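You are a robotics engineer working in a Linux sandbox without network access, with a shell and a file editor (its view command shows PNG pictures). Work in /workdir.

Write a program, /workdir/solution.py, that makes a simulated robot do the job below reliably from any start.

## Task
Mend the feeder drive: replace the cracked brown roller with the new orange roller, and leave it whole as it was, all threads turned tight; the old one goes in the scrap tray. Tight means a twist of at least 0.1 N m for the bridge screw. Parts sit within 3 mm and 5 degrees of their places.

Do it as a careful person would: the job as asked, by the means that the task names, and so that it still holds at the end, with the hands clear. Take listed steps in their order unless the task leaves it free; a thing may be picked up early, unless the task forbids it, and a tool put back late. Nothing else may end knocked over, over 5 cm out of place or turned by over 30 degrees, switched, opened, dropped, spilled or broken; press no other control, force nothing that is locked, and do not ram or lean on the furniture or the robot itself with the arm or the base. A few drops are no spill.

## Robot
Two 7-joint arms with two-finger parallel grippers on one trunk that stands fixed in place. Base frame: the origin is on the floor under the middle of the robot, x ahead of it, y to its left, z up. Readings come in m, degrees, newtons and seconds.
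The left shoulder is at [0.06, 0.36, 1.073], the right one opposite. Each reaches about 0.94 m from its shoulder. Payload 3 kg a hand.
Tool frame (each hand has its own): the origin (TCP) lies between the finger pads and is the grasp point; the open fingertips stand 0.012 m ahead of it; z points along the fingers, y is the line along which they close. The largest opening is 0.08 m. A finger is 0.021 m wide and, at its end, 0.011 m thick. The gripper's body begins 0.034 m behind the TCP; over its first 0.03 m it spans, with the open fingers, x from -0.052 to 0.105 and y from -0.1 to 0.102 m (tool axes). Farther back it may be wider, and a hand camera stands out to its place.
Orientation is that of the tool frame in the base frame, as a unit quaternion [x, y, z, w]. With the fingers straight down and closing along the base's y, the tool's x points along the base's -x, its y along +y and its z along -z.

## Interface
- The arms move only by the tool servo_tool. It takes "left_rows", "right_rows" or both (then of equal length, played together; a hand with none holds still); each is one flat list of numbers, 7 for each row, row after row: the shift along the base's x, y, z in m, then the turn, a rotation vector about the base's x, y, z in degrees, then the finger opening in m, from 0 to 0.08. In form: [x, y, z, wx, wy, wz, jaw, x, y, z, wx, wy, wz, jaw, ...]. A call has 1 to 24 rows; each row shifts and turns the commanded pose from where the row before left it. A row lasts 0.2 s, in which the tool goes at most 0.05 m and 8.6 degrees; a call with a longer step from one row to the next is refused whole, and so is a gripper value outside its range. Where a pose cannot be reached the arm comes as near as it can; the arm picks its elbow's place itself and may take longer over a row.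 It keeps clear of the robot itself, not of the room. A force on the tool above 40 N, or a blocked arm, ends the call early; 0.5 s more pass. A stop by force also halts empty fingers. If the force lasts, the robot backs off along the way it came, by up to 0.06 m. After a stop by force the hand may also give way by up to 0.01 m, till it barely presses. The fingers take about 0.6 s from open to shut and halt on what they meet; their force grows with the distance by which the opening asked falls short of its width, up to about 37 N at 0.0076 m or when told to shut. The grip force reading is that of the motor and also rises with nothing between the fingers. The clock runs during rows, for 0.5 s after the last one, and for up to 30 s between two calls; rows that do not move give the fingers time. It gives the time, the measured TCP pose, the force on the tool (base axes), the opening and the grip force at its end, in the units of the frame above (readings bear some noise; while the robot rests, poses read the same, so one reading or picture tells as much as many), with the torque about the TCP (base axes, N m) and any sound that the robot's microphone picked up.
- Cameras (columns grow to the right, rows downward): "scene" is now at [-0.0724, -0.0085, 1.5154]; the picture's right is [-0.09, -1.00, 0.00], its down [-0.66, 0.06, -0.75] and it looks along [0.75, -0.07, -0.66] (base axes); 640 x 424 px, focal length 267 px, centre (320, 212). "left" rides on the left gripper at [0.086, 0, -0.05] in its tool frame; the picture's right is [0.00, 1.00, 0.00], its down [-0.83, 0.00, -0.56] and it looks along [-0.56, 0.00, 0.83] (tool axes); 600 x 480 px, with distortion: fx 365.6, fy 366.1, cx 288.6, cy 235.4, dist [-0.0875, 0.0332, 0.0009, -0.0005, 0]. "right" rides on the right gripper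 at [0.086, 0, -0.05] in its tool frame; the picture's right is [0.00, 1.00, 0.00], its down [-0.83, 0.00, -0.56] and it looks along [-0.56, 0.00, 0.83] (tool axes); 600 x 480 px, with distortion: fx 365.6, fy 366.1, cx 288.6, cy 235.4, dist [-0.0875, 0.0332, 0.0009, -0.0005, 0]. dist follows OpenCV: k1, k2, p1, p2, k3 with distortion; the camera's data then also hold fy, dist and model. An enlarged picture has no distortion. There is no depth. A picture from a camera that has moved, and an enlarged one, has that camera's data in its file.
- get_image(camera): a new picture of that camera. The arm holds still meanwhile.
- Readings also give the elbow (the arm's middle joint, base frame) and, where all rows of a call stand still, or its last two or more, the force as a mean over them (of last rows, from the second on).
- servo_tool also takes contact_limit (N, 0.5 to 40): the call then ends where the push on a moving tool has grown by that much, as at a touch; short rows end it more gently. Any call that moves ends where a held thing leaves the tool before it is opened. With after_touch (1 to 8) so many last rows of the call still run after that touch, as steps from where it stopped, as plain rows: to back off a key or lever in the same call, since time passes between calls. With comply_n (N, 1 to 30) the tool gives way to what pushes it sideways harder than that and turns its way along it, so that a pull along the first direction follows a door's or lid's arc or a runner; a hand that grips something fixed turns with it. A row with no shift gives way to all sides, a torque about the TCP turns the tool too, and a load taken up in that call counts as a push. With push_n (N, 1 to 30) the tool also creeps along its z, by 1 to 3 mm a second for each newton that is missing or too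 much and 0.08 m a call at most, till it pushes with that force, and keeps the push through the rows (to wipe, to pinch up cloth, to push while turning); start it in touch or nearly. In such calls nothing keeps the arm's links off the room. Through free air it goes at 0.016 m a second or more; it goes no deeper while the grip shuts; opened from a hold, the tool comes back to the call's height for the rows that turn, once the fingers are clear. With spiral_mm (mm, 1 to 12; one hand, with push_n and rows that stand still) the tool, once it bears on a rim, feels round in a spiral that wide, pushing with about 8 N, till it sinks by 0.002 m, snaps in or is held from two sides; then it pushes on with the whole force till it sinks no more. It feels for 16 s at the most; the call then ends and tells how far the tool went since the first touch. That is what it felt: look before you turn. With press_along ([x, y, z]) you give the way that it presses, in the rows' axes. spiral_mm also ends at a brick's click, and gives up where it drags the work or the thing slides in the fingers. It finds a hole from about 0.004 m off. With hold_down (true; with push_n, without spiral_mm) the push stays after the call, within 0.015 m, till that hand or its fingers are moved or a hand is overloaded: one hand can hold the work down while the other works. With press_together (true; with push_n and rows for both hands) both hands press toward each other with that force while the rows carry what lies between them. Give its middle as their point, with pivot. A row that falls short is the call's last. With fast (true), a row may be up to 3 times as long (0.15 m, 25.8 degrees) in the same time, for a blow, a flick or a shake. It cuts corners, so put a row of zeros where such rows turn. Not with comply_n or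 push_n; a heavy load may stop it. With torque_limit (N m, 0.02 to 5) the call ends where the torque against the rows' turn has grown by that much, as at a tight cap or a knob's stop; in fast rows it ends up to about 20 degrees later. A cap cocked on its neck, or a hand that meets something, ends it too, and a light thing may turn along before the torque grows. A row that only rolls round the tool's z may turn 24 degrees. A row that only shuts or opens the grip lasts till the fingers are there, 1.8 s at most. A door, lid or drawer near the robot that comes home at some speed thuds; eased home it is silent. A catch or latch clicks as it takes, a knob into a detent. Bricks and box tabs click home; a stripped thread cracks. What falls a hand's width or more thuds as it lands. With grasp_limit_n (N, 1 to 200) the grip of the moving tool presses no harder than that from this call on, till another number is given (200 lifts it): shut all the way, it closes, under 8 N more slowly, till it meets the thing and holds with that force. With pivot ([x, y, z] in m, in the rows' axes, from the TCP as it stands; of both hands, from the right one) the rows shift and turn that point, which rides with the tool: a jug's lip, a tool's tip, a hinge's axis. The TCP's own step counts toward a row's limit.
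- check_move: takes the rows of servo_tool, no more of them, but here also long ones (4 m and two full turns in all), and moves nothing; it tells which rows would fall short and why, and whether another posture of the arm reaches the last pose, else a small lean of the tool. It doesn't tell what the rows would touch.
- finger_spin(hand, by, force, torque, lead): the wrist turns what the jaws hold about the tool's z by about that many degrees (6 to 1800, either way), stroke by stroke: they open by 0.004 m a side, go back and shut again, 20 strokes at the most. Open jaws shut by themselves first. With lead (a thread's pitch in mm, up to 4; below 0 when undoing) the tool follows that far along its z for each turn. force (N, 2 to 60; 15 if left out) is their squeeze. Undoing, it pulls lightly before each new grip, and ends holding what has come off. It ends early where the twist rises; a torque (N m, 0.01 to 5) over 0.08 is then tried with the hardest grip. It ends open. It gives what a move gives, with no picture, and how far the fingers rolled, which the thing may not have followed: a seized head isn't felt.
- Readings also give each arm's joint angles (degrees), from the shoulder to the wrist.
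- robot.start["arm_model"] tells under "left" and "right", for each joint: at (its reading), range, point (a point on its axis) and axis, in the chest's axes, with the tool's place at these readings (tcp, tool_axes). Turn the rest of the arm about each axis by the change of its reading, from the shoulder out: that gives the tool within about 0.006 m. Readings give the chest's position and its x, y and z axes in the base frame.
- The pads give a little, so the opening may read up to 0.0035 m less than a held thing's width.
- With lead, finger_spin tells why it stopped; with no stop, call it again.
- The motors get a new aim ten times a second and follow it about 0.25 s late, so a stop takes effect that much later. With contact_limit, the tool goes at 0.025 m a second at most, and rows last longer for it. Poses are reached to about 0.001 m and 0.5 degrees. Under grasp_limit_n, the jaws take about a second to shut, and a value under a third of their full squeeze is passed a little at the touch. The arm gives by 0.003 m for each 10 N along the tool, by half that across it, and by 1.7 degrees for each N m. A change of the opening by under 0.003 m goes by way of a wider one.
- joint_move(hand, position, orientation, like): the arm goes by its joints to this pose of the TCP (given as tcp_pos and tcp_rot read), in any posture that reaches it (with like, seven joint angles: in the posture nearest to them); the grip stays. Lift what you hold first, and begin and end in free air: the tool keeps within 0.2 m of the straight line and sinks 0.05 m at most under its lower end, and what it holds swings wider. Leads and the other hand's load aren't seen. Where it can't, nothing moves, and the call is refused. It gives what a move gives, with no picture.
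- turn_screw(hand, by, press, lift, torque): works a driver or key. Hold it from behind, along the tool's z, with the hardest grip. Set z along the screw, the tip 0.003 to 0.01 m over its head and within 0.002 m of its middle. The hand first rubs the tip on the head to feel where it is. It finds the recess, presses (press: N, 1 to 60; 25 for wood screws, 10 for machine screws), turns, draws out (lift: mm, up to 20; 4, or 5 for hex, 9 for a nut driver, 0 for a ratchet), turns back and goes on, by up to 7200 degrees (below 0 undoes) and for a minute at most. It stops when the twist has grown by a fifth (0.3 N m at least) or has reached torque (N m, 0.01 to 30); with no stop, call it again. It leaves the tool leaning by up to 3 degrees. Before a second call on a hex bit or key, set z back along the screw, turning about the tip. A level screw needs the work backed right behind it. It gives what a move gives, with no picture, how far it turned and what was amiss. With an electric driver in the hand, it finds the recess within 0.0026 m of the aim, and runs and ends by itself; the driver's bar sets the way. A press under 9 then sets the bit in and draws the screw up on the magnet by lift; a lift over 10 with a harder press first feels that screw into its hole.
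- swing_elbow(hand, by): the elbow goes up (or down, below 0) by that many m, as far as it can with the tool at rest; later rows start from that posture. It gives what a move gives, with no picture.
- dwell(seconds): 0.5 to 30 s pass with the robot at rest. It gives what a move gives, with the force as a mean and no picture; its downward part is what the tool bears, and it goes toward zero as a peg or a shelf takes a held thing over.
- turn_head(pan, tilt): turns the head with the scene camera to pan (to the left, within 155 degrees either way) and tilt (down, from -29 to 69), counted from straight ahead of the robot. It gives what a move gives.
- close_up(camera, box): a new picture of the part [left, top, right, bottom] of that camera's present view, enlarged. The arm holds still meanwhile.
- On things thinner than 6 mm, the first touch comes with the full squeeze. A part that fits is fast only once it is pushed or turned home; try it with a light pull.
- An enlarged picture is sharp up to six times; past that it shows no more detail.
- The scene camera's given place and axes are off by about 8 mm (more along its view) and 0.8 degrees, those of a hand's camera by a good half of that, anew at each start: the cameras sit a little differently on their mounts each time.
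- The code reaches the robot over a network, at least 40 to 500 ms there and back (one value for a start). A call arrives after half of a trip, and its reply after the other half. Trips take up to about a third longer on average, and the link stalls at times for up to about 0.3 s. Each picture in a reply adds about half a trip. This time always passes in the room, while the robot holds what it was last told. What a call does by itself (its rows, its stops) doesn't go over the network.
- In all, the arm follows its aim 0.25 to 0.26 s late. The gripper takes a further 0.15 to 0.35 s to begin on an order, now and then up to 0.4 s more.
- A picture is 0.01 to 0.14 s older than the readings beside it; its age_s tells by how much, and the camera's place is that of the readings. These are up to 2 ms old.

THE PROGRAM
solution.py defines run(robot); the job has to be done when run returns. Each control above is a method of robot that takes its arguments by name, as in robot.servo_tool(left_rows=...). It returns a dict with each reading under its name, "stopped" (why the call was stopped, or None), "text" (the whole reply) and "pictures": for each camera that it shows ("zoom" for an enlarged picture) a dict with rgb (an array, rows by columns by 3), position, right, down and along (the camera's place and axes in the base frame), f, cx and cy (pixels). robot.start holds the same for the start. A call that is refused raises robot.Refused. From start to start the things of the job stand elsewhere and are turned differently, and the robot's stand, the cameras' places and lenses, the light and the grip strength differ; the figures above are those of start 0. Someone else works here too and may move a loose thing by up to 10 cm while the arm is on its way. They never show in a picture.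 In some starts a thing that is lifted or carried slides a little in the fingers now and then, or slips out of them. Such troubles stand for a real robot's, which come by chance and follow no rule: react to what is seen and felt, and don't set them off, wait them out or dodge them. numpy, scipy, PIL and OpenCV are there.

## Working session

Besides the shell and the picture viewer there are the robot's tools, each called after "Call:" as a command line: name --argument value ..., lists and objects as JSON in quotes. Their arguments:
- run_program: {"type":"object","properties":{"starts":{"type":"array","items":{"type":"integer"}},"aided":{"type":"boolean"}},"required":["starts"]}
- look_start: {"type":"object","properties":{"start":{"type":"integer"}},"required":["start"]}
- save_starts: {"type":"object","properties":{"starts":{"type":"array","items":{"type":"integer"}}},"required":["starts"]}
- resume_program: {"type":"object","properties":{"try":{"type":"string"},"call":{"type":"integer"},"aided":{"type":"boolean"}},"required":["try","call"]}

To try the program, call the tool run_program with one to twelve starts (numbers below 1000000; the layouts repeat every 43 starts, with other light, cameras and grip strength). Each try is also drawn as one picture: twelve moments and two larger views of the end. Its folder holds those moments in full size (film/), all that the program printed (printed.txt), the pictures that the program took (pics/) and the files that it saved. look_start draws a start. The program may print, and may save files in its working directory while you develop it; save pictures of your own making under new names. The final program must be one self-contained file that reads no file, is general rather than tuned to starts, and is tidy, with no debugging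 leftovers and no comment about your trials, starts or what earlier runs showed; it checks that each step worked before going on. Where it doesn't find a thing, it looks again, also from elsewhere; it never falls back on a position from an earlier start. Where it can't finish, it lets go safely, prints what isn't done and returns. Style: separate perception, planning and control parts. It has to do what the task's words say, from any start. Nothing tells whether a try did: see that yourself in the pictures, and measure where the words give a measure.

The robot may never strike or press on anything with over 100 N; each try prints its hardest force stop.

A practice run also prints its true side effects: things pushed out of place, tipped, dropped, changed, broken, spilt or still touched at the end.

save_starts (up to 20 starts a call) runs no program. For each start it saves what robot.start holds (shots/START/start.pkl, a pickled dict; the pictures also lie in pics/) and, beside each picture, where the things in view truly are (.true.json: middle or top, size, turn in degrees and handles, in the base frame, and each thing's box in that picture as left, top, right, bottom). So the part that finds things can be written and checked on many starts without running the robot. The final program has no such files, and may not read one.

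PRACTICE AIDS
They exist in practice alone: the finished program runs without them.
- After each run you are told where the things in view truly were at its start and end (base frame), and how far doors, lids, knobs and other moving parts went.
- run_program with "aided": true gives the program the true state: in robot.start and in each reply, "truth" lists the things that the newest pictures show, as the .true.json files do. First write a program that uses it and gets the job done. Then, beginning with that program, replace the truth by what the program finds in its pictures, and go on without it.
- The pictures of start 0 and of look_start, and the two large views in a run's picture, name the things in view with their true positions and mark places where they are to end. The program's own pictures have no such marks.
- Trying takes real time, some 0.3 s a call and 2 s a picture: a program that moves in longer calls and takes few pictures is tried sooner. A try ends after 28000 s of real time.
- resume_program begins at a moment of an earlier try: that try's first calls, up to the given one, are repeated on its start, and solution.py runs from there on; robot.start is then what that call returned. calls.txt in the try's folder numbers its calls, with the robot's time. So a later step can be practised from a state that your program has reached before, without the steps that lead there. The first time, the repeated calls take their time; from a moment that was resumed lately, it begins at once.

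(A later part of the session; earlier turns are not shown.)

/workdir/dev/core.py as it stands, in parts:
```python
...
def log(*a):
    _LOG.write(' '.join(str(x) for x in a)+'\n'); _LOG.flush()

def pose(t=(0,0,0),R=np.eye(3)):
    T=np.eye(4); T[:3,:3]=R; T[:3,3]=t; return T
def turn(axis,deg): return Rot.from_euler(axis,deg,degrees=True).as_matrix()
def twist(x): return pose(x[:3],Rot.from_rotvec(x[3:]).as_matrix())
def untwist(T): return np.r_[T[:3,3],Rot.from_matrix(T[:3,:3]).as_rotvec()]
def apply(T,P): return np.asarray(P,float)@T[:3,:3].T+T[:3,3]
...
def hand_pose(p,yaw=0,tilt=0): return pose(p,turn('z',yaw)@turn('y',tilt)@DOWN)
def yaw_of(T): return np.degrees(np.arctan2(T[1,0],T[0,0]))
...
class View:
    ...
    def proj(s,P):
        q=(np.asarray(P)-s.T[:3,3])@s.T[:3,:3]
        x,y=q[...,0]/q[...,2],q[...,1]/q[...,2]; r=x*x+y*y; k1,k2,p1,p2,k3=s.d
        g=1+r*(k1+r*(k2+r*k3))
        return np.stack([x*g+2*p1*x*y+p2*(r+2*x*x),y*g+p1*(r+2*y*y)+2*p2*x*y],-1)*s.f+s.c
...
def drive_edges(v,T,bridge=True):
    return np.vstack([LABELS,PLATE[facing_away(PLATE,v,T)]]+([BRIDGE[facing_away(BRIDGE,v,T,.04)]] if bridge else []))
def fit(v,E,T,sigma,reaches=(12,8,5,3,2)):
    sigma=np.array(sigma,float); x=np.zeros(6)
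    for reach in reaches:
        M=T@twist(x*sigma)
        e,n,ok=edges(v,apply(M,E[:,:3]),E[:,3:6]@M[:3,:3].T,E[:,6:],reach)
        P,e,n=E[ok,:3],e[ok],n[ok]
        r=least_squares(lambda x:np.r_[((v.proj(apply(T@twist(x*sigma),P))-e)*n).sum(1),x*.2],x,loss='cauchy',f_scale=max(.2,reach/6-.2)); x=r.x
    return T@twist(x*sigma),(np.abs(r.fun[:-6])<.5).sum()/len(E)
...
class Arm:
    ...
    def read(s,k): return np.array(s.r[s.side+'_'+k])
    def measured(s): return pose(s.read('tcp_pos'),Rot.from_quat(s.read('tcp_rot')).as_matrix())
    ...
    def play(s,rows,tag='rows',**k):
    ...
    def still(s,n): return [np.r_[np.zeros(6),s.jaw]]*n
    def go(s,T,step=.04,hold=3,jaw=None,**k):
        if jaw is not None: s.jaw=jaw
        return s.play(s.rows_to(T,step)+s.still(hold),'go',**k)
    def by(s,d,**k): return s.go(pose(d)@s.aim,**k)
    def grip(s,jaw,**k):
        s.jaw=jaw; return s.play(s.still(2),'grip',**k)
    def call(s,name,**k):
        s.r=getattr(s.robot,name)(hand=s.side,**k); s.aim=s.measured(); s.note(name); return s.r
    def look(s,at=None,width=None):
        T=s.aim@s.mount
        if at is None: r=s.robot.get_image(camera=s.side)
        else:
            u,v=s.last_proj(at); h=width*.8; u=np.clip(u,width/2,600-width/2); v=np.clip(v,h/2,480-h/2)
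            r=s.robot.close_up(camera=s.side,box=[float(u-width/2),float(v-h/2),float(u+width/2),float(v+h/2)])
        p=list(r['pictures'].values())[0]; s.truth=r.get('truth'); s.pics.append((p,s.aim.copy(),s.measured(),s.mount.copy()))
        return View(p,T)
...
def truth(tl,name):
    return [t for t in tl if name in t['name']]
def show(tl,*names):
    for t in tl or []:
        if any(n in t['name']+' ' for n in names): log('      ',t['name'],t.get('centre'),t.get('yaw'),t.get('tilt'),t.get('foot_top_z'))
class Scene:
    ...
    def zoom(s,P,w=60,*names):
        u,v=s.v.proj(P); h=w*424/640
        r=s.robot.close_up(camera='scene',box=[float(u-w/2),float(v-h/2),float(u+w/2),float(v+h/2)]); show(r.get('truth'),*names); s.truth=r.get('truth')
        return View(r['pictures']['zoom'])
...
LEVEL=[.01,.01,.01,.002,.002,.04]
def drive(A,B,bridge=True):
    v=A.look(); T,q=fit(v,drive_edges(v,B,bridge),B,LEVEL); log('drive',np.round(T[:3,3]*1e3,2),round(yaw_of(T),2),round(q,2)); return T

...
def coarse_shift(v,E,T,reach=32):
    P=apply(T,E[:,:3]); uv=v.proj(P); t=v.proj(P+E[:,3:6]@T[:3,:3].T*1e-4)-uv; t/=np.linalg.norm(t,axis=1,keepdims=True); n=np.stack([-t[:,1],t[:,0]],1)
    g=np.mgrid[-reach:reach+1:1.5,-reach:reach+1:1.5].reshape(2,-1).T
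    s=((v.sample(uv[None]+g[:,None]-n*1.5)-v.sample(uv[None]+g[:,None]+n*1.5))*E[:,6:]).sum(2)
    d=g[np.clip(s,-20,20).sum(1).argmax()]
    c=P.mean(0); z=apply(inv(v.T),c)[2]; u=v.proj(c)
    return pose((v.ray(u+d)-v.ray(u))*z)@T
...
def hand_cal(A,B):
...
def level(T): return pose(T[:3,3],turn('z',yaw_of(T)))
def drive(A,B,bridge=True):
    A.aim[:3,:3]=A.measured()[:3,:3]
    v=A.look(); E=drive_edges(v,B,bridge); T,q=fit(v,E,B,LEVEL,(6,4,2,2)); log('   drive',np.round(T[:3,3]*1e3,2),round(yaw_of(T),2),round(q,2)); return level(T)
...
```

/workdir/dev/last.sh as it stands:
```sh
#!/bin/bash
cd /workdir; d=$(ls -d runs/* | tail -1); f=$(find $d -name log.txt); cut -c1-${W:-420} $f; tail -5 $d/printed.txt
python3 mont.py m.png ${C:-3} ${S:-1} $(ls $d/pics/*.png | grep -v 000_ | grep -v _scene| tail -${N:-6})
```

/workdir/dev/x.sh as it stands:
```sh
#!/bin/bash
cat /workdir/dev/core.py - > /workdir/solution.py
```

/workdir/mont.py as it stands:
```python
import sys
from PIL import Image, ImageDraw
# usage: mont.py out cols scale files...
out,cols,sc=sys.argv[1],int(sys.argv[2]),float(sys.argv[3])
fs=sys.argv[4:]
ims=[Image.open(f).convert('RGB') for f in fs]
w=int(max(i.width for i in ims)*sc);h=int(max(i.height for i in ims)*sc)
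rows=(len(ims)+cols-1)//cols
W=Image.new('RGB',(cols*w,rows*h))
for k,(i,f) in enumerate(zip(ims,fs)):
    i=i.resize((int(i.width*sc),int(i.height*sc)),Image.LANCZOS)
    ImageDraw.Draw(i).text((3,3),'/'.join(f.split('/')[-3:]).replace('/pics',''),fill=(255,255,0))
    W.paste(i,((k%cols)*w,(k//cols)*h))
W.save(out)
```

```bash
cd /workdir && dev/x.sh <<'EOF'
def run(robot):
    R=Arm(robot,'right'); L=Arm(robot,'left')
    b=truth(robot.start['truth'],'base')[0]; c=np.array(b['centre']); B=pose([c[0],c[1],.74],turn('z',b['yaw']))
    L.go(hand_pose([.45,.42,1.1]))
    R.go(hand_pose([c[0],c[1],.95]))
    B=hand_cal(R,B); table=B[2,3]; log('mount',repr(untwist(R.mount).round(6).tolist()))
    S=Scene(robot); S.zoom(apply(B,[0,0,.04]),80)
    R.go(hand_pose(apply(B,[.07,0,.10]),0),jaw=.022); B=drive(R,B)
    R.go(hand_pose(apply(B,[.07,0,.075]),0)); 
    R.go(pose([0,0,-.02])@R.aim,step=.002,jaw=.018,contact_limit=2); R.by([0,0,.001]); R.look()
    R.grip(0); R.look()
    for i in range(6):
        R.play([np.r_[0,0,0,0,0,5,0]],'turn'); show(R.r.get('truth'),'screw ')
    R.look(); show(R.truth,'screw ','base')
    for i in range(2):
        R.play([np.r_[0,0,0,0,0,15,0]]*4,'turn'); R.look(); show(R.truth,'screw ','base')
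EOF
```

```text
(no output)
```

Call:
run_program --starts '[5]' --aided true

```text
start 5: the program ran to its end; ended at 27 s after 27 calls; force stops 0; side effects: fd screw1 is still touched; picture: runs/020_start5/film.png
truly, at the start (base frame, m): feeder drive base middle [0.647, 0.029, 0.767], turned -78.0 degrees; tape sprocket middle [0.642, 0.051, 0.772], turned -78.0 degrees; new orange roller middle [0.718, -0.181, 0.749], turned -25.0 degrees; brass spacer middle [0.651, 0.007, 0.781], turned -78.0 degrees; steel bridge middle [0.647, 0.029, 0.797], turned -78.0 degrees; bridge screw middle [0.632, 0.097, 0.789], turned -78.0 degrees; bridge screw middle [0.661, -0.04, 0.789], turned -78.0 degrees; cracked brown roller middle [0.651, 0.007, 0.768], turned -78.0 degrees; scrap top [0.8, 0.25, 0.744], turned -90.0 degrees; scrap tray middle [0.8, 0.25, 0.755], turned -90.0 degrees; cross screwdriver middle [0.782, -0.306, 0.846], turned -107.0 degrees
truly, at the end (base frame, m): feeder drive base middle [0.646, 0.028, 0.767], turned -78.0 degrees; tape sprocket middle [0.642, 0.05, 0.772], turned -78.0 degrees; new orange roller middle [0.718, -0.181, 0.749], turned -25.0 degrees; brass spacer middle [0.651, 0.006, 0.781], turned -78.0 degrees; steel bridge middle [0.646, 0.028, 0.797], turned -78.0 degrees; bridge screw middle [0.632, 0.097, 0.789], turned -78.0 degrees; bridge screw middle [0.661, -0.04, 0.79], turned 73.0 degrees; cracked brown roller middle [0.651, 0.006, 0.768], turned -78.0 degrees; scrap top [0.8, 0.25, 0.744], turned -90.0 degrees; cross screwdriver middle [0.782, -0.306, 0.846], turned -107.0 degrees; scrap tray middle [0.8, 0.25, 0.755], turned -90.0 degrees; leaflet middle [1.012, -0.065, 0.873],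 turned -105.0 degrees
```

```bash
cd /workdir && W=220 N=6 S=1 dev/last.sh | tail -n +7
```

```text
mount [0.083355, 0.002907, -0.045767, -0.462994, -0.466715, 1.523691]
r go t=12.1 [659.2 -38.  840.3] ang [0.1 0.  0.2] F [-0.7  0.9  0.7] M [ 0.    0.03 -0.01] gap 0.0218 0.1 
   drive [647.05  27.63 739.92] -78.24 0.66
r go t=13.7 [660.3 -40.  814.2] ang [-0.2  0.  -0.5] F [ 0.5  0.3 -0.3] M [-0.01 -0.01  0.  ] gap 0.0218 0.0 
r go t=15.9 [661.9 -40.8 803.3] ang [-0.2  0.  -0.5] F [-0.3  0.1 -0.3] M [-0.03  0.01  0.02] gap 0.018 0.0 stopped in row 8 (right hand): the force on the tool changed by as much as was asked
r go t=17.3 [661.7 -41.2 805.9] ang [-0.2  0.  -0.5] F [ 0.  -0.4 -0.6] M [-0.02 -0.03 -0.04] gap 0.018 0.0 
r grip t=18.9 [662.1 -40.5 805. ] ang [-0.2  0.1 -0.5] F [-0.2  2.2  0.6] M [0.03 0.03 0.  ] gap 0.0091 39.1 
r turn t=19.8 [662.1 -40.5 805. ] ang [-0.1  0.1  4.6] F [-0.1  3.1 -0.1] M [ 0.06  0.03 -0.03] gap 0.0091 38.5 
       bridge screw [0.632, 0.097, 0.789] -78.0 0 [0.783, 0.796]
       bridge screw [0.661, -0.04, 0.789] -73.0 0 [0.783, 0.796]
r turn t=20.6 [662.1 -40.4 805. ] ang [-0.1  0.2 10. ] F [-0.2  2.9  0.4] M [-0.05  0.02 -0.02] gap 0.0091 38.7 
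       bridge screw [0.632, 0.097, 0.789] -78.0 0 [0.783, 0.796]
       bridge screw [0.661, -0.04, 0.789] -68.0 0 [0.783, 0.796]
r turn t=21.4 [662.1 -40.3 805. ] ang [-0.   0.3 14.6] F [ 0.5  3.7 -0.2] M [ 0.03 -0.03  0.02] gap 0.0091 38.6 
       bridge screw [0.632, 0.097, 0.789] -78.0 0 [0.783, 0.796]
       bridge screw [0.661, -0.04, 0.79] -63.0 0 [0.783, 0.796]
r turn t=22.2 [662.  -40.2 805.1] ang [ 0.   0.  19.9] F [0.1 3.8 0. ] M [-0.03 -0.03  0.01] gap 0.0091 38.8 
       bridge screw [0.632, 0.097, 0.789] -78.0 0 [0.783, 0.796]
       bridge screw [0.661, -0.04, 0.79] -58.0 0 [0.783, 0.796]
r turn t=23.2 [662.  -40.2 805.1] ang [-0.   0.1 24.7] F [-0.4  3.4  0.4] M [-0.05 -0.02  0.01] gap 0.0091 38.8 
       bridge screw [0.632, 0.097, 0.789] -78.0 0 [0.783, 0.796]
       bridge screw [0.661, -0.04, 0.79] -53.0 0 [0.783, 0.796]
r turn t=24.0 [662.  -40.1 805.1] ang [-0.1 -0.1 29.8] F [-0.5  3.6  0. ] M [ 0.01  0.01 -0.03] gap 0.0091 39.7 
       bridge screw [0.632, 0.097, 0.789] -78.0 0 [0.783, 0.796]
       bridge screw [0.661, -0.04, 0.79] -48.0 0 [0.783, 0.796]
       feeder drive base [0.646, 0.028, 0.767] -78.0 0 [0.74, 0.795]
       bridge screw [0.632, 0.097, 0.789] -78.0 0 [0.783, 0.796]
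       bridge screw [0.661, -0.04, 0.79] -48.0 0 [0.783, 0.796]
r turn t=25.5 [660.1 -39.2 805.2] ang [ 0.1  0.1 89.6] F [-3.4  2.6  1.3] M [-0.04  0.11  0.01] gap 0.0091 39.1 
       feeder drive base [0.646, 0.028, 0.767] -78.0 0 [0.74, 0.795]
       bridge screw [0.632, 0.097, 0.789] -78.0 0 [0.783, 0.796]
       bridge screw [0.661, -0.04, 0.79] 12.0 0 [0.783, 0.796]
r turn t=27.1 [659.2 -40.3 805.2] ang [  0.3  -0.2 149.8] F [-5.   1.3  4.2] M [-0.04  0.04  0.04] gap 0.0091 39.2 
       feeder drive base [0.646, 0.028, 0.767] -78.0 0 [0.74, 0.795]
       bridge screw [0.632, 0.097, 0.789] -78.0 0 [0.783, 0.796]
       bridge screw [0.661, -0.04, 0.79] 73.0 0 [0.783, 0.796]
```

View /workdir/m.png

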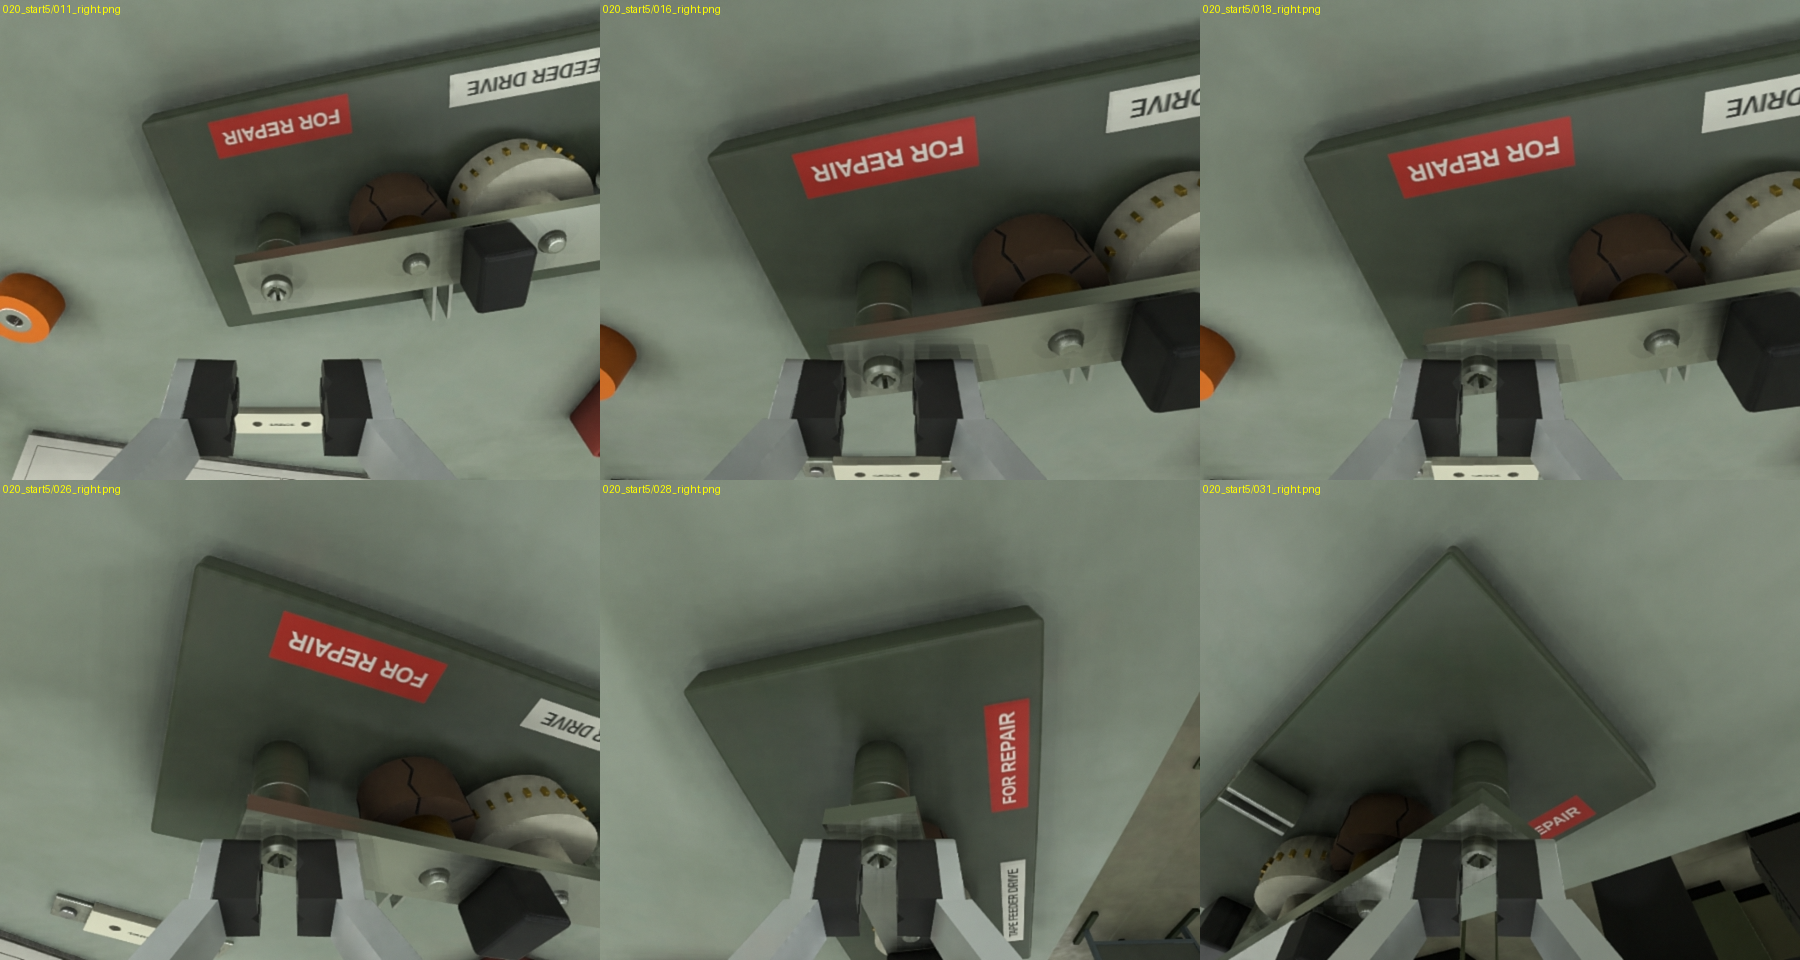

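```bash
cd /workdir && tail -3 runs/020_start5/calls.txt; dev/x.sh <<'EOF'
def run(robot):
    R=Arm(robot,'right')
    R.play([np.r_[0,0,0,0,0,-15,0]]*8+R.still(6),'turn'); show(R.r.get('truth'),'screw ')
    for i in range(14):
        R.play([np.r_[0,0,0,0,0,-7,0]]+R.still(7),'turn'); log('    ',[t['yaw'] for t in R.r['truth'] if 'screw ' in t['name']+' ' or 'base' in t['name']])
EOF
```

```text
25 25.6 s get_image
26 27.1 s servo_tool
27 27.2 s get_image
```

Call:
resume_program --try "020_start5" --call 27 --aided true

```text
start 5: the program ran to its end; ended at 63 s after 16 calls; force stops 0; side effects: fd screw1 is still touched; picture: runs/021_start5/film.png
truly, at the start (base frame, m): feeder drive base middle [0.647, 0.029, 0.767], turned -78.0 degrees; tape sprocket middle [0.642, 0.051, 0.772], turned -78.0 degrees; new orange roller middle [0.718, -0.181, 0.749], turned -25.0 degrees; brass spacer middle [0.651, 0.007, 0.781], turned -78.0 degrees; steel bridge middle [0.647, 0.029, 0.797], turned -78.0 degrees; bridge screw middle [0.632, 0.097, 0.789], turned -78.0 degrees; bridge screw middle [0.661, -0.04, 0.789], turned -78.0 degrees; cracked brown roller middle [0.651, 0.007, 0.768], turned -78.0 degrees; scrap top [0.8, 0.25, 0.744], turned -90.0 degrees; scrap tray middle [0.8, 0.25, 0.755], turned -90.0 degrees; cross screwdriver middle [0.782, -0.306, 0.846], turned -107.0 degrees
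truly, at the end (base frame, m): feeder drive base middle [0.646, 0.028, 0.767], turned -78.0 degrees; tape sprocket middle [0.642, 0.05, 0.772], turned -78.0 degrees; new orange roller middle [0.718, -0.181, 0.749], turned -25.0 degrees; steel bridge middle [0.646, 0.028, 0.797], turned -78.0 degrees; bridge screw middle [0.632, 0.097, 0.789], turned -78.0 degrees; bridge screw middle [0.661, -0.04, 0.789], turned -99.0 degrees; cracked brown roller middle [0.651, 0.006, 0.768], turned -78.0 degrees; scrap top [0.8, 0.25, 0.744], turned -90.0 degrees; scrap tray middle [0.8, 0.25, 0.755], turned -90.0 degrees; leaflet middle [1.012, -0.065, 0.873], turned -105.0 degrees
```

```bash
cd /workdir && cut -c1-220 $(ls -d runs/* | tail -1)/log.txt; cat $(ls -d runs/* | tail -1)/printed.txt
```

```text
r turn t=31.8 [660.9 -39.7 804.7] ang [-0.4  0.1 29.5] F [-3.   3.2  1.4] M [ 0.    0.07 -0.01] gap 0.0091 39.4 
       bridge screw [0.632, 0.097, 0.789] -78.0 0 [0.783, 0.796]
       bridge screw [0.661, -0.04, 0.79] -47.0 0 [0.783, 0.796]
r turn t=34.0 [660.9 -39.7 804.7] ang [-0.2 -0.  22.4] F [-2.8  2.5 -0.2] M [-0.03 -0.03 -0.01] gap 0.0091 39.5 
     [-78.0, -78.0, -53.0]
r turn t=36.2 [661.  -39.7 804.7] ang [-0.4  0.2 15.5] F [-2.2  3.2  0.4] M [0.05 0.08 0.01] gap 0.0091 38.4 
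     [-78.0, -78.0, -60.0]
r turn t=38.4 [660.9 -39.7 804.7] ang [-0.   0.1  8.6] F [0.3 4.5 0.1] M [ 0.    0.01 -0.04] gap 0.0091 38.9 
     [-78.0, -78.0, -66.0]
r turn t=40.6 [660.8 -39.7 804.7] ang [-0.   0.3  1.3] F [-1.4  4.2  0. ] M [ 0.07 -0.02 -0.02] gap 0.0091 38.3 
     [-78.0, -78.0, -72.0]
r turn t=42.8 [660.8 -39.7 804.7] ang [ 0.   0.2 -5.6] F [-1.6  3.6  0.6] M [0.05 0.08 0.01] gap 0.009 39.1 
     [-78.0, -78.0, -73.0]
r turn t=45.0 [660.9 -39.7 804.6] ang [  0.2   0.4 -12.5] F [-0.6  3.  -0.9] M [-0.01  0.02  0.  ] gap 0.009 39.4 
     [-78.0, -78.0, -79.0]
r turn t=47.2 [660.9 -39.7 804.6] ang [  0.2   0.2 -19.3] F [-0.5  3.7  0.4] M [ 0.06 -0.02  0.09] gap 0.009 38.7 
     [-78.0, -78.0, -85.0]
r turn t=49.4 [661.  -39.7 804.6] ang [  0.    0.1 -26.3] F [-0.5  4.3 -0.2] M [-0.01  0.03  0.03] gap 0.009 39.4 
     [-78.0, -78.0, -90.0]
r turn t=51.6 [661.2 -39.9 804.6] ang [ -0.    0.3 -33.1] F [-1.5  3.1 -0.3] M [ 0.07 -0.09  0.08] gap 0.0091 39.0 
     [-78.0, -78.0, -95.0]
r turn t=53.9 [661.3 -40.  804.7] ang [  0.3   0.  -40.1] F [-0.9  0.6  0.4] M [ 0.02 -0.04  0.08] gap 0.0092 39.2 
     [-78.0, -78.0, -98.0]
r turn t=56.1 [661.1 -40.3 804.8] ang [  0.    0.  -47.4] F [ 0.5  0.5 -0.3] M [-0.05  0.01  0.05] gap 0.0088 39.2 
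     [-78.0, -78.0, -100.0]
r turn t=58.3 [661.  -40.6 804.8] ang [  0.    0.  -54.1] F [ 1.2 -0.1 -0.3] M [-0.06  0.1   0.05] gap 0.0088 38.8 
     [-78.0, -78.0, -100.0]
r turn t=60.5 [660.5 -41.4 804.6] ang [  0.    0.  -61.3] F [-1.6 -0.8 -0.5] M [ 0.04 -0.04  0.  ] gap 0.009 39.1 
     [-78.0, -78.0, -100.0]
r turn t=62.7 [660.5 -41.3 804.6] ang [  0.    0.  -68.1] F [0.3 0.9 0.2] M [-0.04  0.04 -0.07] gap 0.0092 38.7 
     [-78.0, -78.0, -99.0]
```

```bash
cd /workdir && dev/x.sh <<'EOF'
def run(robot):
    R=Arm(robot,'right')
    def yaws(): return [t['yaw'] for t in R.r['truth'] if 'screw ' in t['name']+' ' or 'base' in t['name']]
    def mean(n=12):
        return np.mean([robot.dwell(seconds=.5)['right_moment'][2] for i in range(n)]).round(3)
    R.grip(.018); log('zero',mean())
    R.go(hand_pose([.661,-.040,.8035],150)); R.grip(0); log(yaws())
    R.play([np.r_[0,0,0,0,0,-15,0]]*9+R.still(3),'turn'); log(yaws(),mean())
    for i in range(7):
        R.play([np.r_[0,0,0,0,0,-10,0]]+R.still(1),'turn'); log('    ',yaws(),mean())
    R.grip(.018)
    R.go(hand_pose([.661,-.040,.8035],90))
    R.call('finger_spin',by=360,force=40,torque=.2,lead=1); log(yaws())
    R.call('finger_spin',by=-720,force=40,torque=.2,lead=1); log(yaws())
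    R.call('finger_spin',by=720,force=40,torque=.2,lead=1); log(yaws())
EOF
```

```text
(no output)
```

Call:
resume_program --try "020_start5" --call 27 --aided true

```text
start 5: the program ran to its end; ended at 290 s after 125 calls; force stops 0; side effects: none; picture: runs/022_start5/film.png
truly, at the start (base frame, m): feeder drive base middle [0.647, 0.029, 0.767], turned -78.0 degrees; tape sprocket middle [0.642, 0.051, 0.772], turned -78.0 degrees; new orange roller middle [0.718, -0.181, 0.749], turned -25.0 degrees; brass spacer middle [0.651, 0.007, 0.781], turned -78.0 degrees; steel bridge middle [0.647, 0.029, 0.797], turned -78.0 degrees; bridge screw middle [0.632, 0.097, 0.789], turned -78.0 degrees; bridge screw middle [0.661, -0.04, 0.789], turned -78.0 degrees; cracked brown roller middle [0.651, 0.007, 0.768], turned -78.0 degrees; scrap top [0.8, 0.25, 0.744], turned -90.0 degrees; scrap tray middle [0.8, 0.25, 0.755], turned -90.0 degrees; cross screwdriver middle [0.782, -0.306, 0.846], turned -107.0 degrees
truly, at the end (base frame, m): feeder drive base middle [0.646, 0.028, 0.767], turned -79.0 degrees; tape sprocket middle [0.641, 0.05, 0.772], turned -79.0 degrees; new orange roller middle [0.718, -0.181, 0.749], turned -25.0 degrees; brass spacer middle [0.65, 0.006, 0.781], turned -79.0 degrees; steel bridge middle [0.646, 0.028, 0.797], turned -79.0 degrees; bridge screw middle [0.632, 0.097, 0.789], turned -79.0 degrees; bridge screw middle [0.659, -0.041, 0.789], turned -98.0 degrees; cracked brown roller middle [0.65, 0.006, 0.768], turned -79.0 degrees; scrap top [0.8, 0.25, 0.744], turned -90.0 degrees; scrap tray middle [0.8, 0.25, 0.755], turned -90.0 degrees; leaflet middle [1.012, -0.065, 0.873], turned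 -105.0 degrees
```

```bash
cd /workdir && cut -c1-420 $(ls -d runs/* | tail -1)/log.txt; cat $(ls -d runs/* | tail -1)/printed.txt
```

```text
r grip t=30.2 [661.9 -40.6 805.6] ang [ -0.1  -0.1 149.8] F [-0.1 -0.1 -0.4] M [0.02 0.01 0.04] gap 0.0181 0.1 
zero 0.0
r go t=44.8 [661.  -41.1 805.2] ang [  0.3  -0.2 149.9] F [ 0.8 -0.2  2.2] M [-0.02  0.03  0.01] gap 0.0181 0.1 
r grip t=46.2 [661.  -41.2 805.3] ang [  0.3  -0.2 149.9] F [ 0.  -0.3  2.7] M [-0.06 -0.01  0.02] gap 0.0095 39.1 
[-78.0, -78.0, 73.0]
r turn t=49.2 [660.5 -41.2 805.2] ang [-0.4 -0.2 14.7] F [-1.1  0.1  2.5] M [ 0.06 -0.02 -0.04] gap 0.0095 39.0 
[-78.0, -78.0, -60.0] -0.008
r turn t=63.5 [660.7 -40.7 804.2] ang [-0.2 -0.4  5. ] F [0.3 0.1 3.8] M [ 0.09 -0.05  0.07] gap 0.0095 38.9 
     [-78.0, -78.0, -69.0] -0.013
r turn t=77.7 [660.7 -40.6 804.2] ang [-0.2 -0.2 -5. ] F [0.  0.5 1.8] M [ 0.01 -0.06  0.04] gap 0.0095 39.0 
     [-78.0, -78.0, -79.0] -0.008
r turn t=92.2 [660.6 -40.6 804.1] ang [ -0.1  -0.1 -14.8] F [-2.6 -0.3  4.8] M [ 0.08 -0.01  0.09] gap 0.0094 39.0 
     [-78.0, -78.0, -88.0] 0.008
r turn t=106.5 [660.6 -40.4 804.1] ang [ -0.   -0.1 -25.1] F [0.  2.2 2.7] M [0.11 0.   0.08] gap 0.0093 39.0 
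     [-78.0, -78.0, -93.0] 0.029
r turn t=120.7 [660.6 -40.3 804.2] ang [ -0.5   0.  -34.8] F [0.2 3.8 3.1] M [ 0.01 -0.08  0.12] gap 0.0094 39.0 
     [-78.0, -78.0, -94.0] 0.045
r turn t=134.9 [661.  -40.5 804.2] ang [ -0.4   0.3 -45. ] F [-0.1  2.8  3.4] M [ 0.04 -0.03  0.04] gap 0.0097 38.7 
     [-78.0, -78.0, -95.0] 0.013
r turn t=149.1 [660.6 -39.9 803.6] ang [ -0.3   0.3 -54.8] F [0.1 0.9 1.8] M [-0.03 -0.02  0.05] gap 0.0097 38.8 
     [-78.0, -78.0, -95.0] 0.009
r grip t=163.8 [660.5 -39.7 803.6] ang [ -0.5   0.  -55. ] F [-0.6  0.   3.7] M [-0.05 -0.01  0.01] gap 0.0175 0.1 
r go t=168.9 [659.7 -40.6 803.8] ang [-0.1 -0.1 89.8] F [0.1 2.1 4.2] M [ 0.02  0.03 -0.01] gap 0.0175 0.0 
r finger_spin t=203.6 [659.9 -39.9 805. ] ang [ -0.1  -0.2 -29.4] F [ 0.7 -0.1 -1. ] M [-0.05  0.01  0.  ] gap 0.017 0.1 fingers rolled: 360.0 | strokes: 4
[-79.0, -79.0, -103.0]
r finger_spin t=247.3 [659.1 -40.7 806.5] ang [ -0.1  -0.7 151.2] F [-0.2 -0.5 -0.3] M [ 0.02 -0.01  0.01] gap 0.016 0.1 fingers rolled: -720.0 | strokes: 5
[-79.0, -79.0, -143.0]
r finger_spin t=289.7 [659.6 -40.  804.8] ang [ -0.9  -0.8 -29.3] F [-0.4  0.9  0.4] M [ 0.01  0.   -0.03] gap 0.016 0.0 fingers rolled: 720.0 | strokes: 5
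[-79.0, -79.0, -98.0]
```

```bash
cd /workdir && cat >> dev/core.py <<'EOF'
def yaws(A): return [(t['yaw'],t['centre'][2]) for t in A.r.get('truth',[]) if 'screw ' in t['name']+' ' or 'base' in t['name']]
def spin(A,deg,rise=0,**k):
    n=int(np.ceil(abs(deg)/24))
    return A.play([np.r_[0,0,rise/n,0,0,deg/n,A.jaw]]*n,'spin',**k)
def finger_undo(A,B,u,S=290):
    A.go(hand_pose(apply(B,[u,0,.10]),0),jaw=.019); B=drive(A,B)
    lo=A.read('joint angles')[6]-119+18; spin(A,lo)
    A.go(hand_pose(apply(B,[u,0,.0645]),lo),step=.01)
    for i in range(9):
        A.grip(0); spin(A,S,S/360*.001); log('    ',yaws(A))
        if i>=4:
            A.by([0,0,.002],hold=3); log('    ',yaws(A)); free=A.read('wrist_force')[2]>-2.5; A.by([0,0,-.002],hold=0)
        A.grip(.019)
        if i>=4 and free: break
        spin(A,-S,-S/360*.001)
    A.by([0,0,.035],hold=0); spin(A,-lo-S); return B
EOF
dev/x.sh <<'EOF'
def run(robot):
    R=Arm(robot,'right'); L=Arm(robot,'left')
    b=truth(robot.start['truth'],'base')[0]; c=np.array(b['centre']); B=pose([c[0],c[1],.74],turn('z',b['yaw']))
    L.go(hand_pose([.45,.42,1.1]))
    R.go(hand_pose([c[0],c[1],.95]))
    B=hand_cal(R,B); table=B[2,3]; log('mount',repr(untwist(R.mount).round(6).tolist()))
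    for u in(-.07,.07): B=finger_undo(R,B,u)
    R.go(hand_pose(apply(B,[0,0,.11]),yaw_of(B)+90),jaw=.03); B=drive(R,B)
    R.go(hand_pose(apply(B,[0,0,.0675]),yaw_of(B)+90),step=.02); R.grip(0); R.look()
    for i in range(3): R.by([0,0,.004]); 
    R.by([0,0,.02]); R.look(); show(R.truth,'screw ','bridge','base')
    Scene(robot).zoom(apply(B,[0,0,.05]),80,'screw ','bridge','base')
    log('B',repr(B.tolist()))
EOF
```

```text
(no output)
```

Call:
run_program --starts '[5]' --aided true

```text
start 5: the program ran to its end; ended at 132 s after 72 calls; force stops 0; side effects: fd bridge is still touched; picture: runs/023_start5/film.png
truly, at the start (base frame, m): feeder drive base middle [0.647, 0.029, 0.767], turned -78.0 degrees; tape sprocket middle [0.642, 0.051, 0.772], turned -78.0 degrees; new orange roller middle [0.718, -0.181, 0.749], turned -25.0 degrees; brass spacer middle [0.651, 0.007, 0.781], turned -78.0 degrees; steel bridge middle [0.647, 0.029, 0.797], turned -78.0 degrees; bridge screw middle [0.632, 0.097, 0.789], turned -78.0 degrees; bridge screw middle [0.661, -0.04, 0.789], turned -78.0 degrees; cracked brown roller middle [0.651, 0.007, 0.768], turned -78.0 degrees; scrap top [0.8, 0.25, 0.744], turned -90.0 degrees; scrap tray middle [0.8, 0.25, 0.755], turned -90.0 degrees; cross screwdriver middle [0.782, -0.306, 0.846], turned -107.0 degrees
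truly, at the end (base frame, m): feeder drive base middle [0.646, 0.03, 0.798], turned -76.0 degrees; tape sprocket middle [0.641, 0.052, 0.802], turned -76.0 degrees; new orange roller middle [0.718, -0.181, 0.749], turned -25.0 degrees; brass spacer middle [0.652, 0.009, 0.812], turned -76.0 degrees; steel bridge middle [0.645, 0.03, 0.829], turned -75.0 degrees; bridge screw middle [0.629, 0.098, 0.823], turned -64.0 degrees; bridge screw middle [0.663, -0.038, 0.821], turned -75.0 degrees; cracked brown roller middle [0.652, 0.008, 0.799], turned -76.0 degrees; scrap top [0.8, 0.25, 0.744], turned -90.0 degrees; scrap tray middle [0.8, 0.25, 0.755], turned -90.0 degrees; cross screwdriver middle [0.782, -0.306, 0.846], turned -107.0 degrees; leaflet middle [1.012, -0.065, 0.873], turned -105.0 degrees
```

```bash
cd /workdir && W=200 N=6 S=1 dev/last.sh | tail -n +7 | grep -v "gap 0.019\|gap 0.018"
```

```text
mount [0.083365, 0.002824, -0.04578, -0.463293, -0.466174, 1.523359]
   drive [645.54  27.04 740.17] -78.37 0.54
r grip t=16.8 [631.2  95.8 803.9] ang [  0.   -0.2 -57. ] F [0.2 1.2 1.2] M [-0.04  0.02  0.02] gap 0.009 39.2 
r spin t=20.0 [630.5  95.8 805.5] ang [  -0.2   -0.2 -126.5] F [-3.3  1.2  1.5] M [-0.01  0.05  0.  ] gap 0.009 39.1 
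     [(-78.0, 0.767), (-150.0, 0.79), (-78.0, 0.789)]
r grip t=26.0 [629.9  96.4 804.3] ang [  0.1   0.1 -56.7] F [ 0.7 -1.   0. ] M [-0.04  0.09 -0.01] gap 0.0097 39.0 
r spin t=29.2 [629.1  94.8 805.4] ang [  -0.4   -0.2 -126.4] F [-6.4 -2.8 -0.3] M [-0.03  0.01  0.  ] gap 0.0097 39.1 
     [(-77.0, 0.767), (140.0, 0.791), (-77.0, 0.789)]
r grip t=35.5 [630.8  95.8 804.9] ang [  0.1   0.1 -57.1] F [-1.1 -0.1 -0.2] M [ 0.   -0.01 -0.01] gap 0.0093 39.2 
r spin t=38.9 [629.6  95.9 805.8] ang [  -0.2   -0.5 -126.5] F [-6.  -1.7  1. ] M [-0.03  0.05  0.01] gap 0.0093 39.5 
     [(-78.0, 0.767), (70.0, 0.792), (-78.0, 0.789)]
r grip t=45.7 [631.1  94.8 805. ] ang [  0.2  -0.1 -57. ] F [-0.1 -1.9  2.5] M [-0.02  0.01 -0.02] gap 0.0097 39.1 
r spin t=48.9 [628.8  96.2 806.8] ang [  -0.3   -0.2 -126.5] F [-7.1 -4.5  2.8] M [0.05 0.11 0.05] gap 0.0097 38.7 
     [(-77.0, 0.767), (1.0, 0.793), (-77.0, 0.789)]
r grip t=55.4 [632.1  96.5 803.6] ang [ -0.1  -0.1 -56.8] F [-3.4 -0.5  1.2] M [ 0.03 -0.03 -0.01] gap 0.0093 39.0 
r spin t=58.5 [630.3  97.4 804.3] ang [  -0.2   -0.5 -126.5] F [-2.7  1.   0.5] M [ 0.01 -0.01  0.03] gap 0.0093 39.2 
     [(-78.0, 0.767), (-66.0, 0.794), (-78.0, 0.789)]
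r go t=60.0 [630.9  95.8 808.7] ang [  -0.1   -0.4 -126.8] F [ 0.  -0.9  0.2] M [-0.01  0.01 -0.01] gap 0.0093 38.8 
     [(-78.0, 0.767), (-66.0, 0.797), (-78.0, 0.789)]
r go t=60.8 [631.6  96.  805.4] ang [  -0.1   -0.4 -126.8] F [ 0.2  0.1 -0.2] M [-0.02  0.04 -0.05] gap 0.0093 39.0 
   drive [641.25  29.4  746.51] -77.78 0.27
r grip t=72.3 [655.2 -39.6 811. ] ang [  0.1  -0.1 -70.8] F [0.3 0.  0.4] M [-0.01  0.01  0.01] gap 0.0003 30.0 
r spin t=75.5 [655.5 -38.2 813.3] ang [   0.2   -0.4 -140.6] F [-0.5 -0.7  0.9] M [ 0.01 -0.02 -0.01] gap 0.0003 29.9 
     [(-78.0, 0.767), (-66.0, 0.793), (-78.0, 0.789)]
r grip t=82.0 [655.9 -39.7 810.6] ang [  0.    0.  -70.9] F [0.1 0.1 0. ] M [ 0.03  0.01 -0.02] gap 0.0 30.4 
r spin t=85.2 [654.3 -37.8 814. ] ang [   0.3   -0.  -140. ] F [ 0.1  1.8 -0.4] M [-0.03  0.01  0.  ] gap 0.0 30.6 
     [(-78.0, 0.767), (-66.0, 0.793), (-78.0, 0.789)]
r grip t=91.2 [655.7 -39.2 811.4] ang [  0.1  -0.4 -71. ] F [ 0.2 -0.1  0.4] M [-0.01 -0.01  0.01] gap 0.0 30.9 
r spin t=94.4 [656.8 -37.4 812.4] ang [   0.    -0.4 -140.5] F [ 0.5  0.2 -1. ] M [-0.04  0.01  0.02] gap 0.0 30.0 
     [(-78.0, 0.767), (-66.0, 0.793), (-78.0, 0.789)]
r grip t=100.5 [656.7 -38.4 810.8] ang [  0.3  -0.  -70.9] F [-0.5  0.4 -0.2] M [-0.04  0.01  0.01] gap 0.0 30.5 
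r spin t=103.8 [657.4 -38.8 812. ] ang [   0.1   -0.2 -140.5] F [ 0.8 -0.2 -0.4] M [-0.01 -0.02 -0.02] gap 0.0 30.4 
     [(-78.0, 0.767), (-66.0, 0.793), (-78.0, 0.789)]
r grip t=109.9 [655.3 -39.4 811.2] ang [  0.2  -0.1 -70.6] F [ 0.9 -0.4 -0.3] M [ 0.02 -0.01  0.01] gap 0.0 31.1 
r spin t=113.1 [656.5 -38.6 812.8] ang [   0.2   -0.4 -140.4] F [-0.3  0.5 -0.6] M [ 0.    0.04 -0.01] gap 0.0 30.6 
     [(-78.0, 0.767), (-66.0, 0.793), (-78.0, 0.789)]
r go t=114.5 [655.6 -39.3 813.5] ang [   0.1   -0.3 -141.1] F [0.6 0.6 0.8] M [0.04 0.01 0.02] gap 0.0 30.5 
     [(-78.0, 0.767), (-66.0, 0.793), (-78.0, 0.789)]
r go t=115.3 [656.3 -38.5 811.1] ang [   0.1   -0.3 -141.1] F [-0.7 -0.1 -0.4] M [-0.02  0.02  0.01] gap 0.0 29.7 
r go t=122.0 [641.4  29.2 856.4] ang [ 0.1  0.5 11.9] F [-0.1  0.3  1. ] M [-0.01 -0.01 -0.01] gap 0.0302 0.0 
   drive [642.21  29.89 743.77] -75.69 0.39
r go t=124.1 [642.9  30.9 811.5] ang [ 0.  -0.1 14.1] F [ 0.5  0.3 -0.2] M [-0.02  0.02  0.  ] gap 0.0302 0.0 
r grip t=125.5 [643.2  28.7 811.5] ang [-0.1 -0.2 13.6] F [-0.1 -3.4 -0.2] M [-0.01 -0.01 -0.52] gap 0.0157 38.8 
r go t=127.1 [642.8  28.6 811.7] ang [-0.2 -0.1 13.8] F [ 2.2 -2.6 -6.1] M [ 0.05 -0.03 -0.48] gap 0.0156 38.8 
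r go t=128.5 [642.8  30.5 814.7] ang [-0.3 -0.2 14.7] F [  0.7  -0.2 -14.7] M [-0.01  0.06 -0.04] gap 0.015 38.7 
r go t=129.9 [641.   28.7 818.6] ang [-0.2 -0.3 14.7] F [  0.9  -0.4 -15.3] M [-0.05  0.02 -0.03] gap 0.015 39.2 
r go t=131.3 [642.3  29.4 843.8] ang [-0.2 -0.3 14.7] F [  0.2   0.6 -14.9] M [-0.03  0.03  0.01] gap 0.015 39.3 
       feeder drive base [0.646, 0.03, 0.798] -76.0 1 [0.768, 0.828]
       steel bridge [0.645, 0.03, 0.829] -75.0 0 [0.819, 0.84]
       bridge screw [0.629, 0.098, 0.823] -64.0 1 [0.816, 0.829]
       bridge screw [0.663, -0.038, 0.821] -75.0 1 [0.815, 0.828]
       feeder drive base [0.646, 0.03, 0.798] -76.0 1 [0.768, 0.828]
       steel bridge [0.645, 0.03, 0.829] -75.0 0 [0.819, 0.84]
       bridge screw [0.629, 0.098, 0.823] -64.0 1 [0.816, 0.829]
       bridge screw [0.663, -0.038, 0.821] -75.0 1 [0.815, 0.828]
B [[0.24716524931002376, 0.9689733430458827, 0.0, 0.6422136955090031], [-0.9689733430458827, 0.24716524931002376, -0.0, 0.02989183025034355], [-0.0, 0.0, 1.0, 0.7437689710664278], [0.0, 0.0, 0.0, 1.0]
```

View /workdir/m.png

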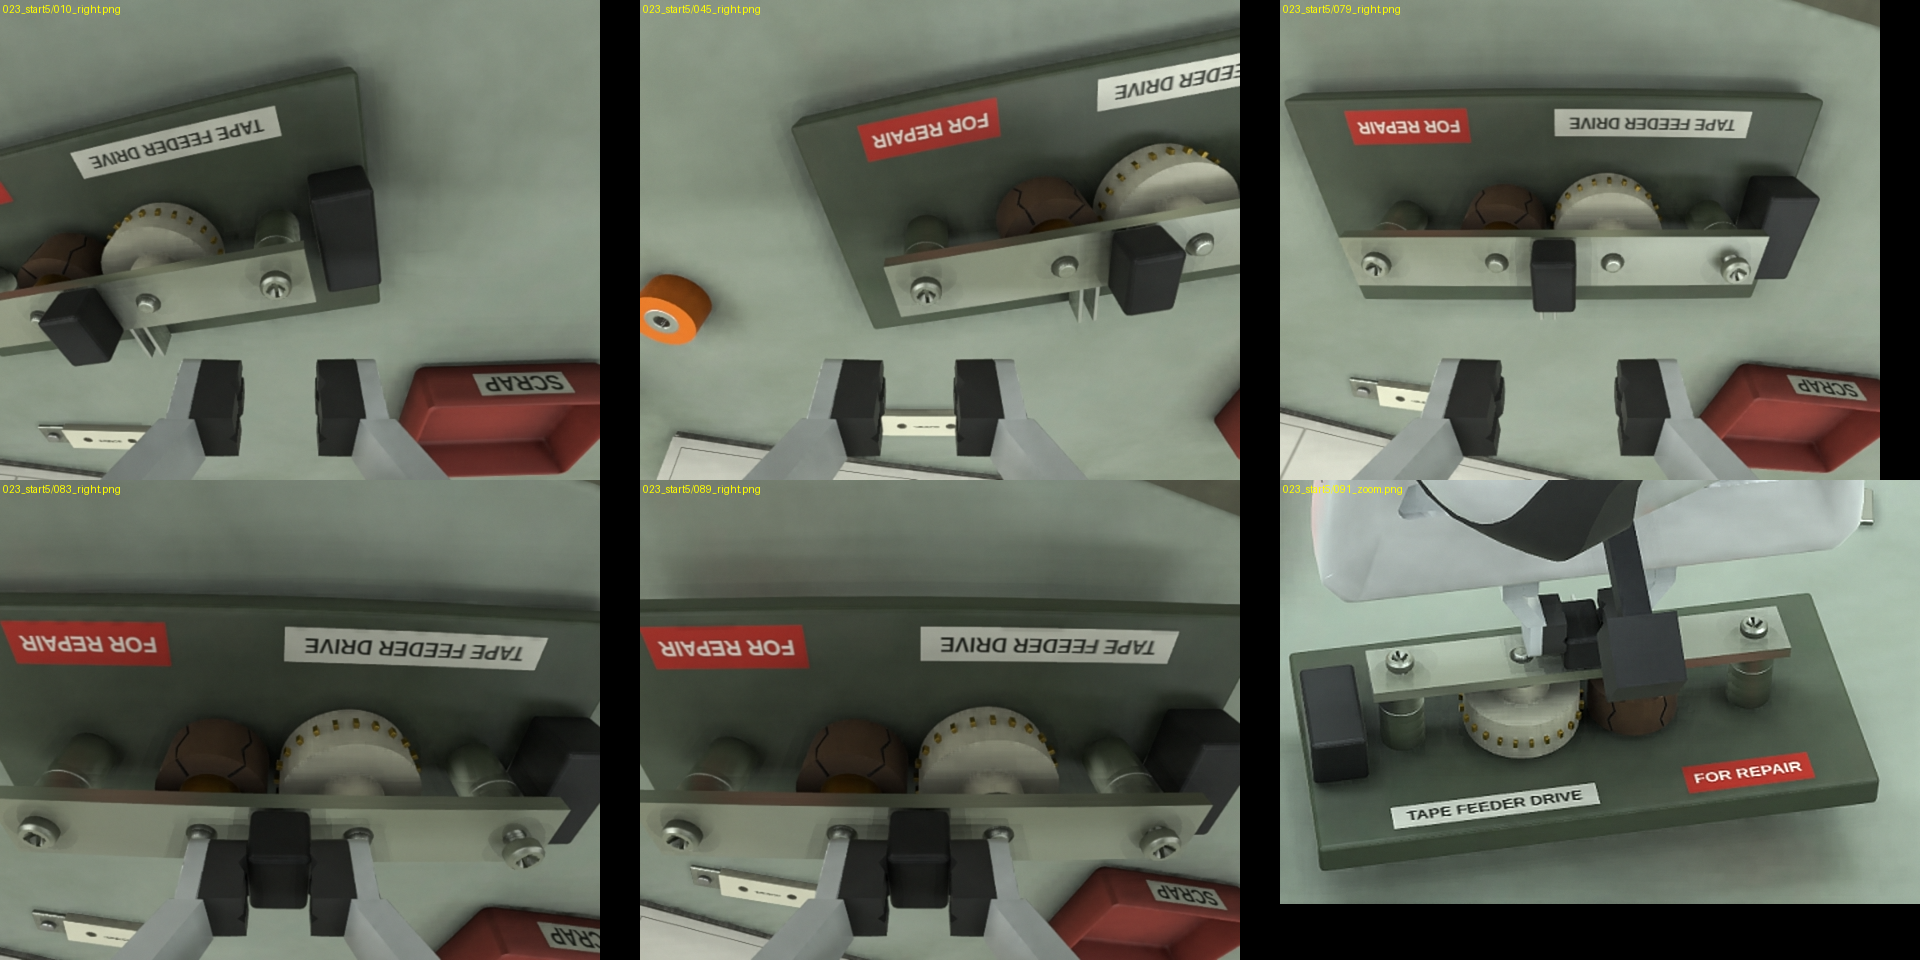

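```bash
cd /workdir && cat >> dev/core.py <<'EOF'
def inview(v,E,T):
    uv=v.proj(apply(T,E[:,:3])); H,W=v.img.shape[:2]; return E[(uv[:,0]>8)&(uv[:,0]<W-8)&(uv[:,1]>8)&(uv[:,1]<H-8)]
def drive(A,B,bridge=True):
    A.aim[:3,:3]=A.measured()[:3,:3]
    v=A.look(); E=inview(v,drive_edges(v,B,bridge),B); T,q=fit(v,E,coarse_shift(v,E,B),LEVEL,(8,5,3,2,2)); log('   drive',np.round(T[:3,3]*1e3,2),round(yaw_of(T),2),round(q,2)); return level(T)
EOF
grep -n "" runs/023_start5/calls.txt | sed -n 28,40p
dev/x.sh <<'EOF'
def run(robot):
    R=Arm(robot,'right'); R.mount=twist(np.array([0.083365, 0.002824, -0.04578, -0.463293, -0.466174, 1.523359]))
    B=pose([.6455,.028,.74],turn('z',-78))
    B=finger_undo(R,B,.07)
    R.go(hand_pose(apply(B,[0,0,.11]),yaw_of(B)+90),jaw=.03); B=drive(R,B)
    R.go(hand_pose(apply(B,[0,0,.0675]),yaw_of(B)+90),step=.02); R.grip(0); R.look()
    for i in range(3): R.by([0,0,.004]); 
    R.by([0,0,.02]); R.look(); show(R.truth,'screw ','bridge','base')
    Scene(robot).zoom(apply(B,[0,0,.05]),80,'screw ','bridge','base')
    log('B',repr(B.tolist()))
    R.go(hand_pose([.63,-.3,.85],0)); R.go(hand_pose([.63,-.3,.77],0),step=.02); R.look(); R.by([0,0,-.015],step=.004,contact_limit=4); R.look(); R.grip(.03); R.by([0,0,.05]); R.look(); show(R.truth,'screw ','bridge','base')
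    Scene(robot).zoom([.63,-.3,.75],80,'screw ','bridge','base')
EOF
```

```text
28:28 58.5 s servo_tool
29:29 60.0 s servo_tool
30:30 60.8 s servo_tool
31:31 62.2 s servo_tool
32:32 63.0 s servo_tool
33:33 65.6 s servo_tool
34:34 67.6 s servo_tool
35:35 67.7 s get_image
36:36 69.0 s servo_tool
37:37 70.8 s servo_tool
38:38 72.3 s servo_tool
39:39 75.5 s servo_tool
40:40 77.3 s servo_tool
```

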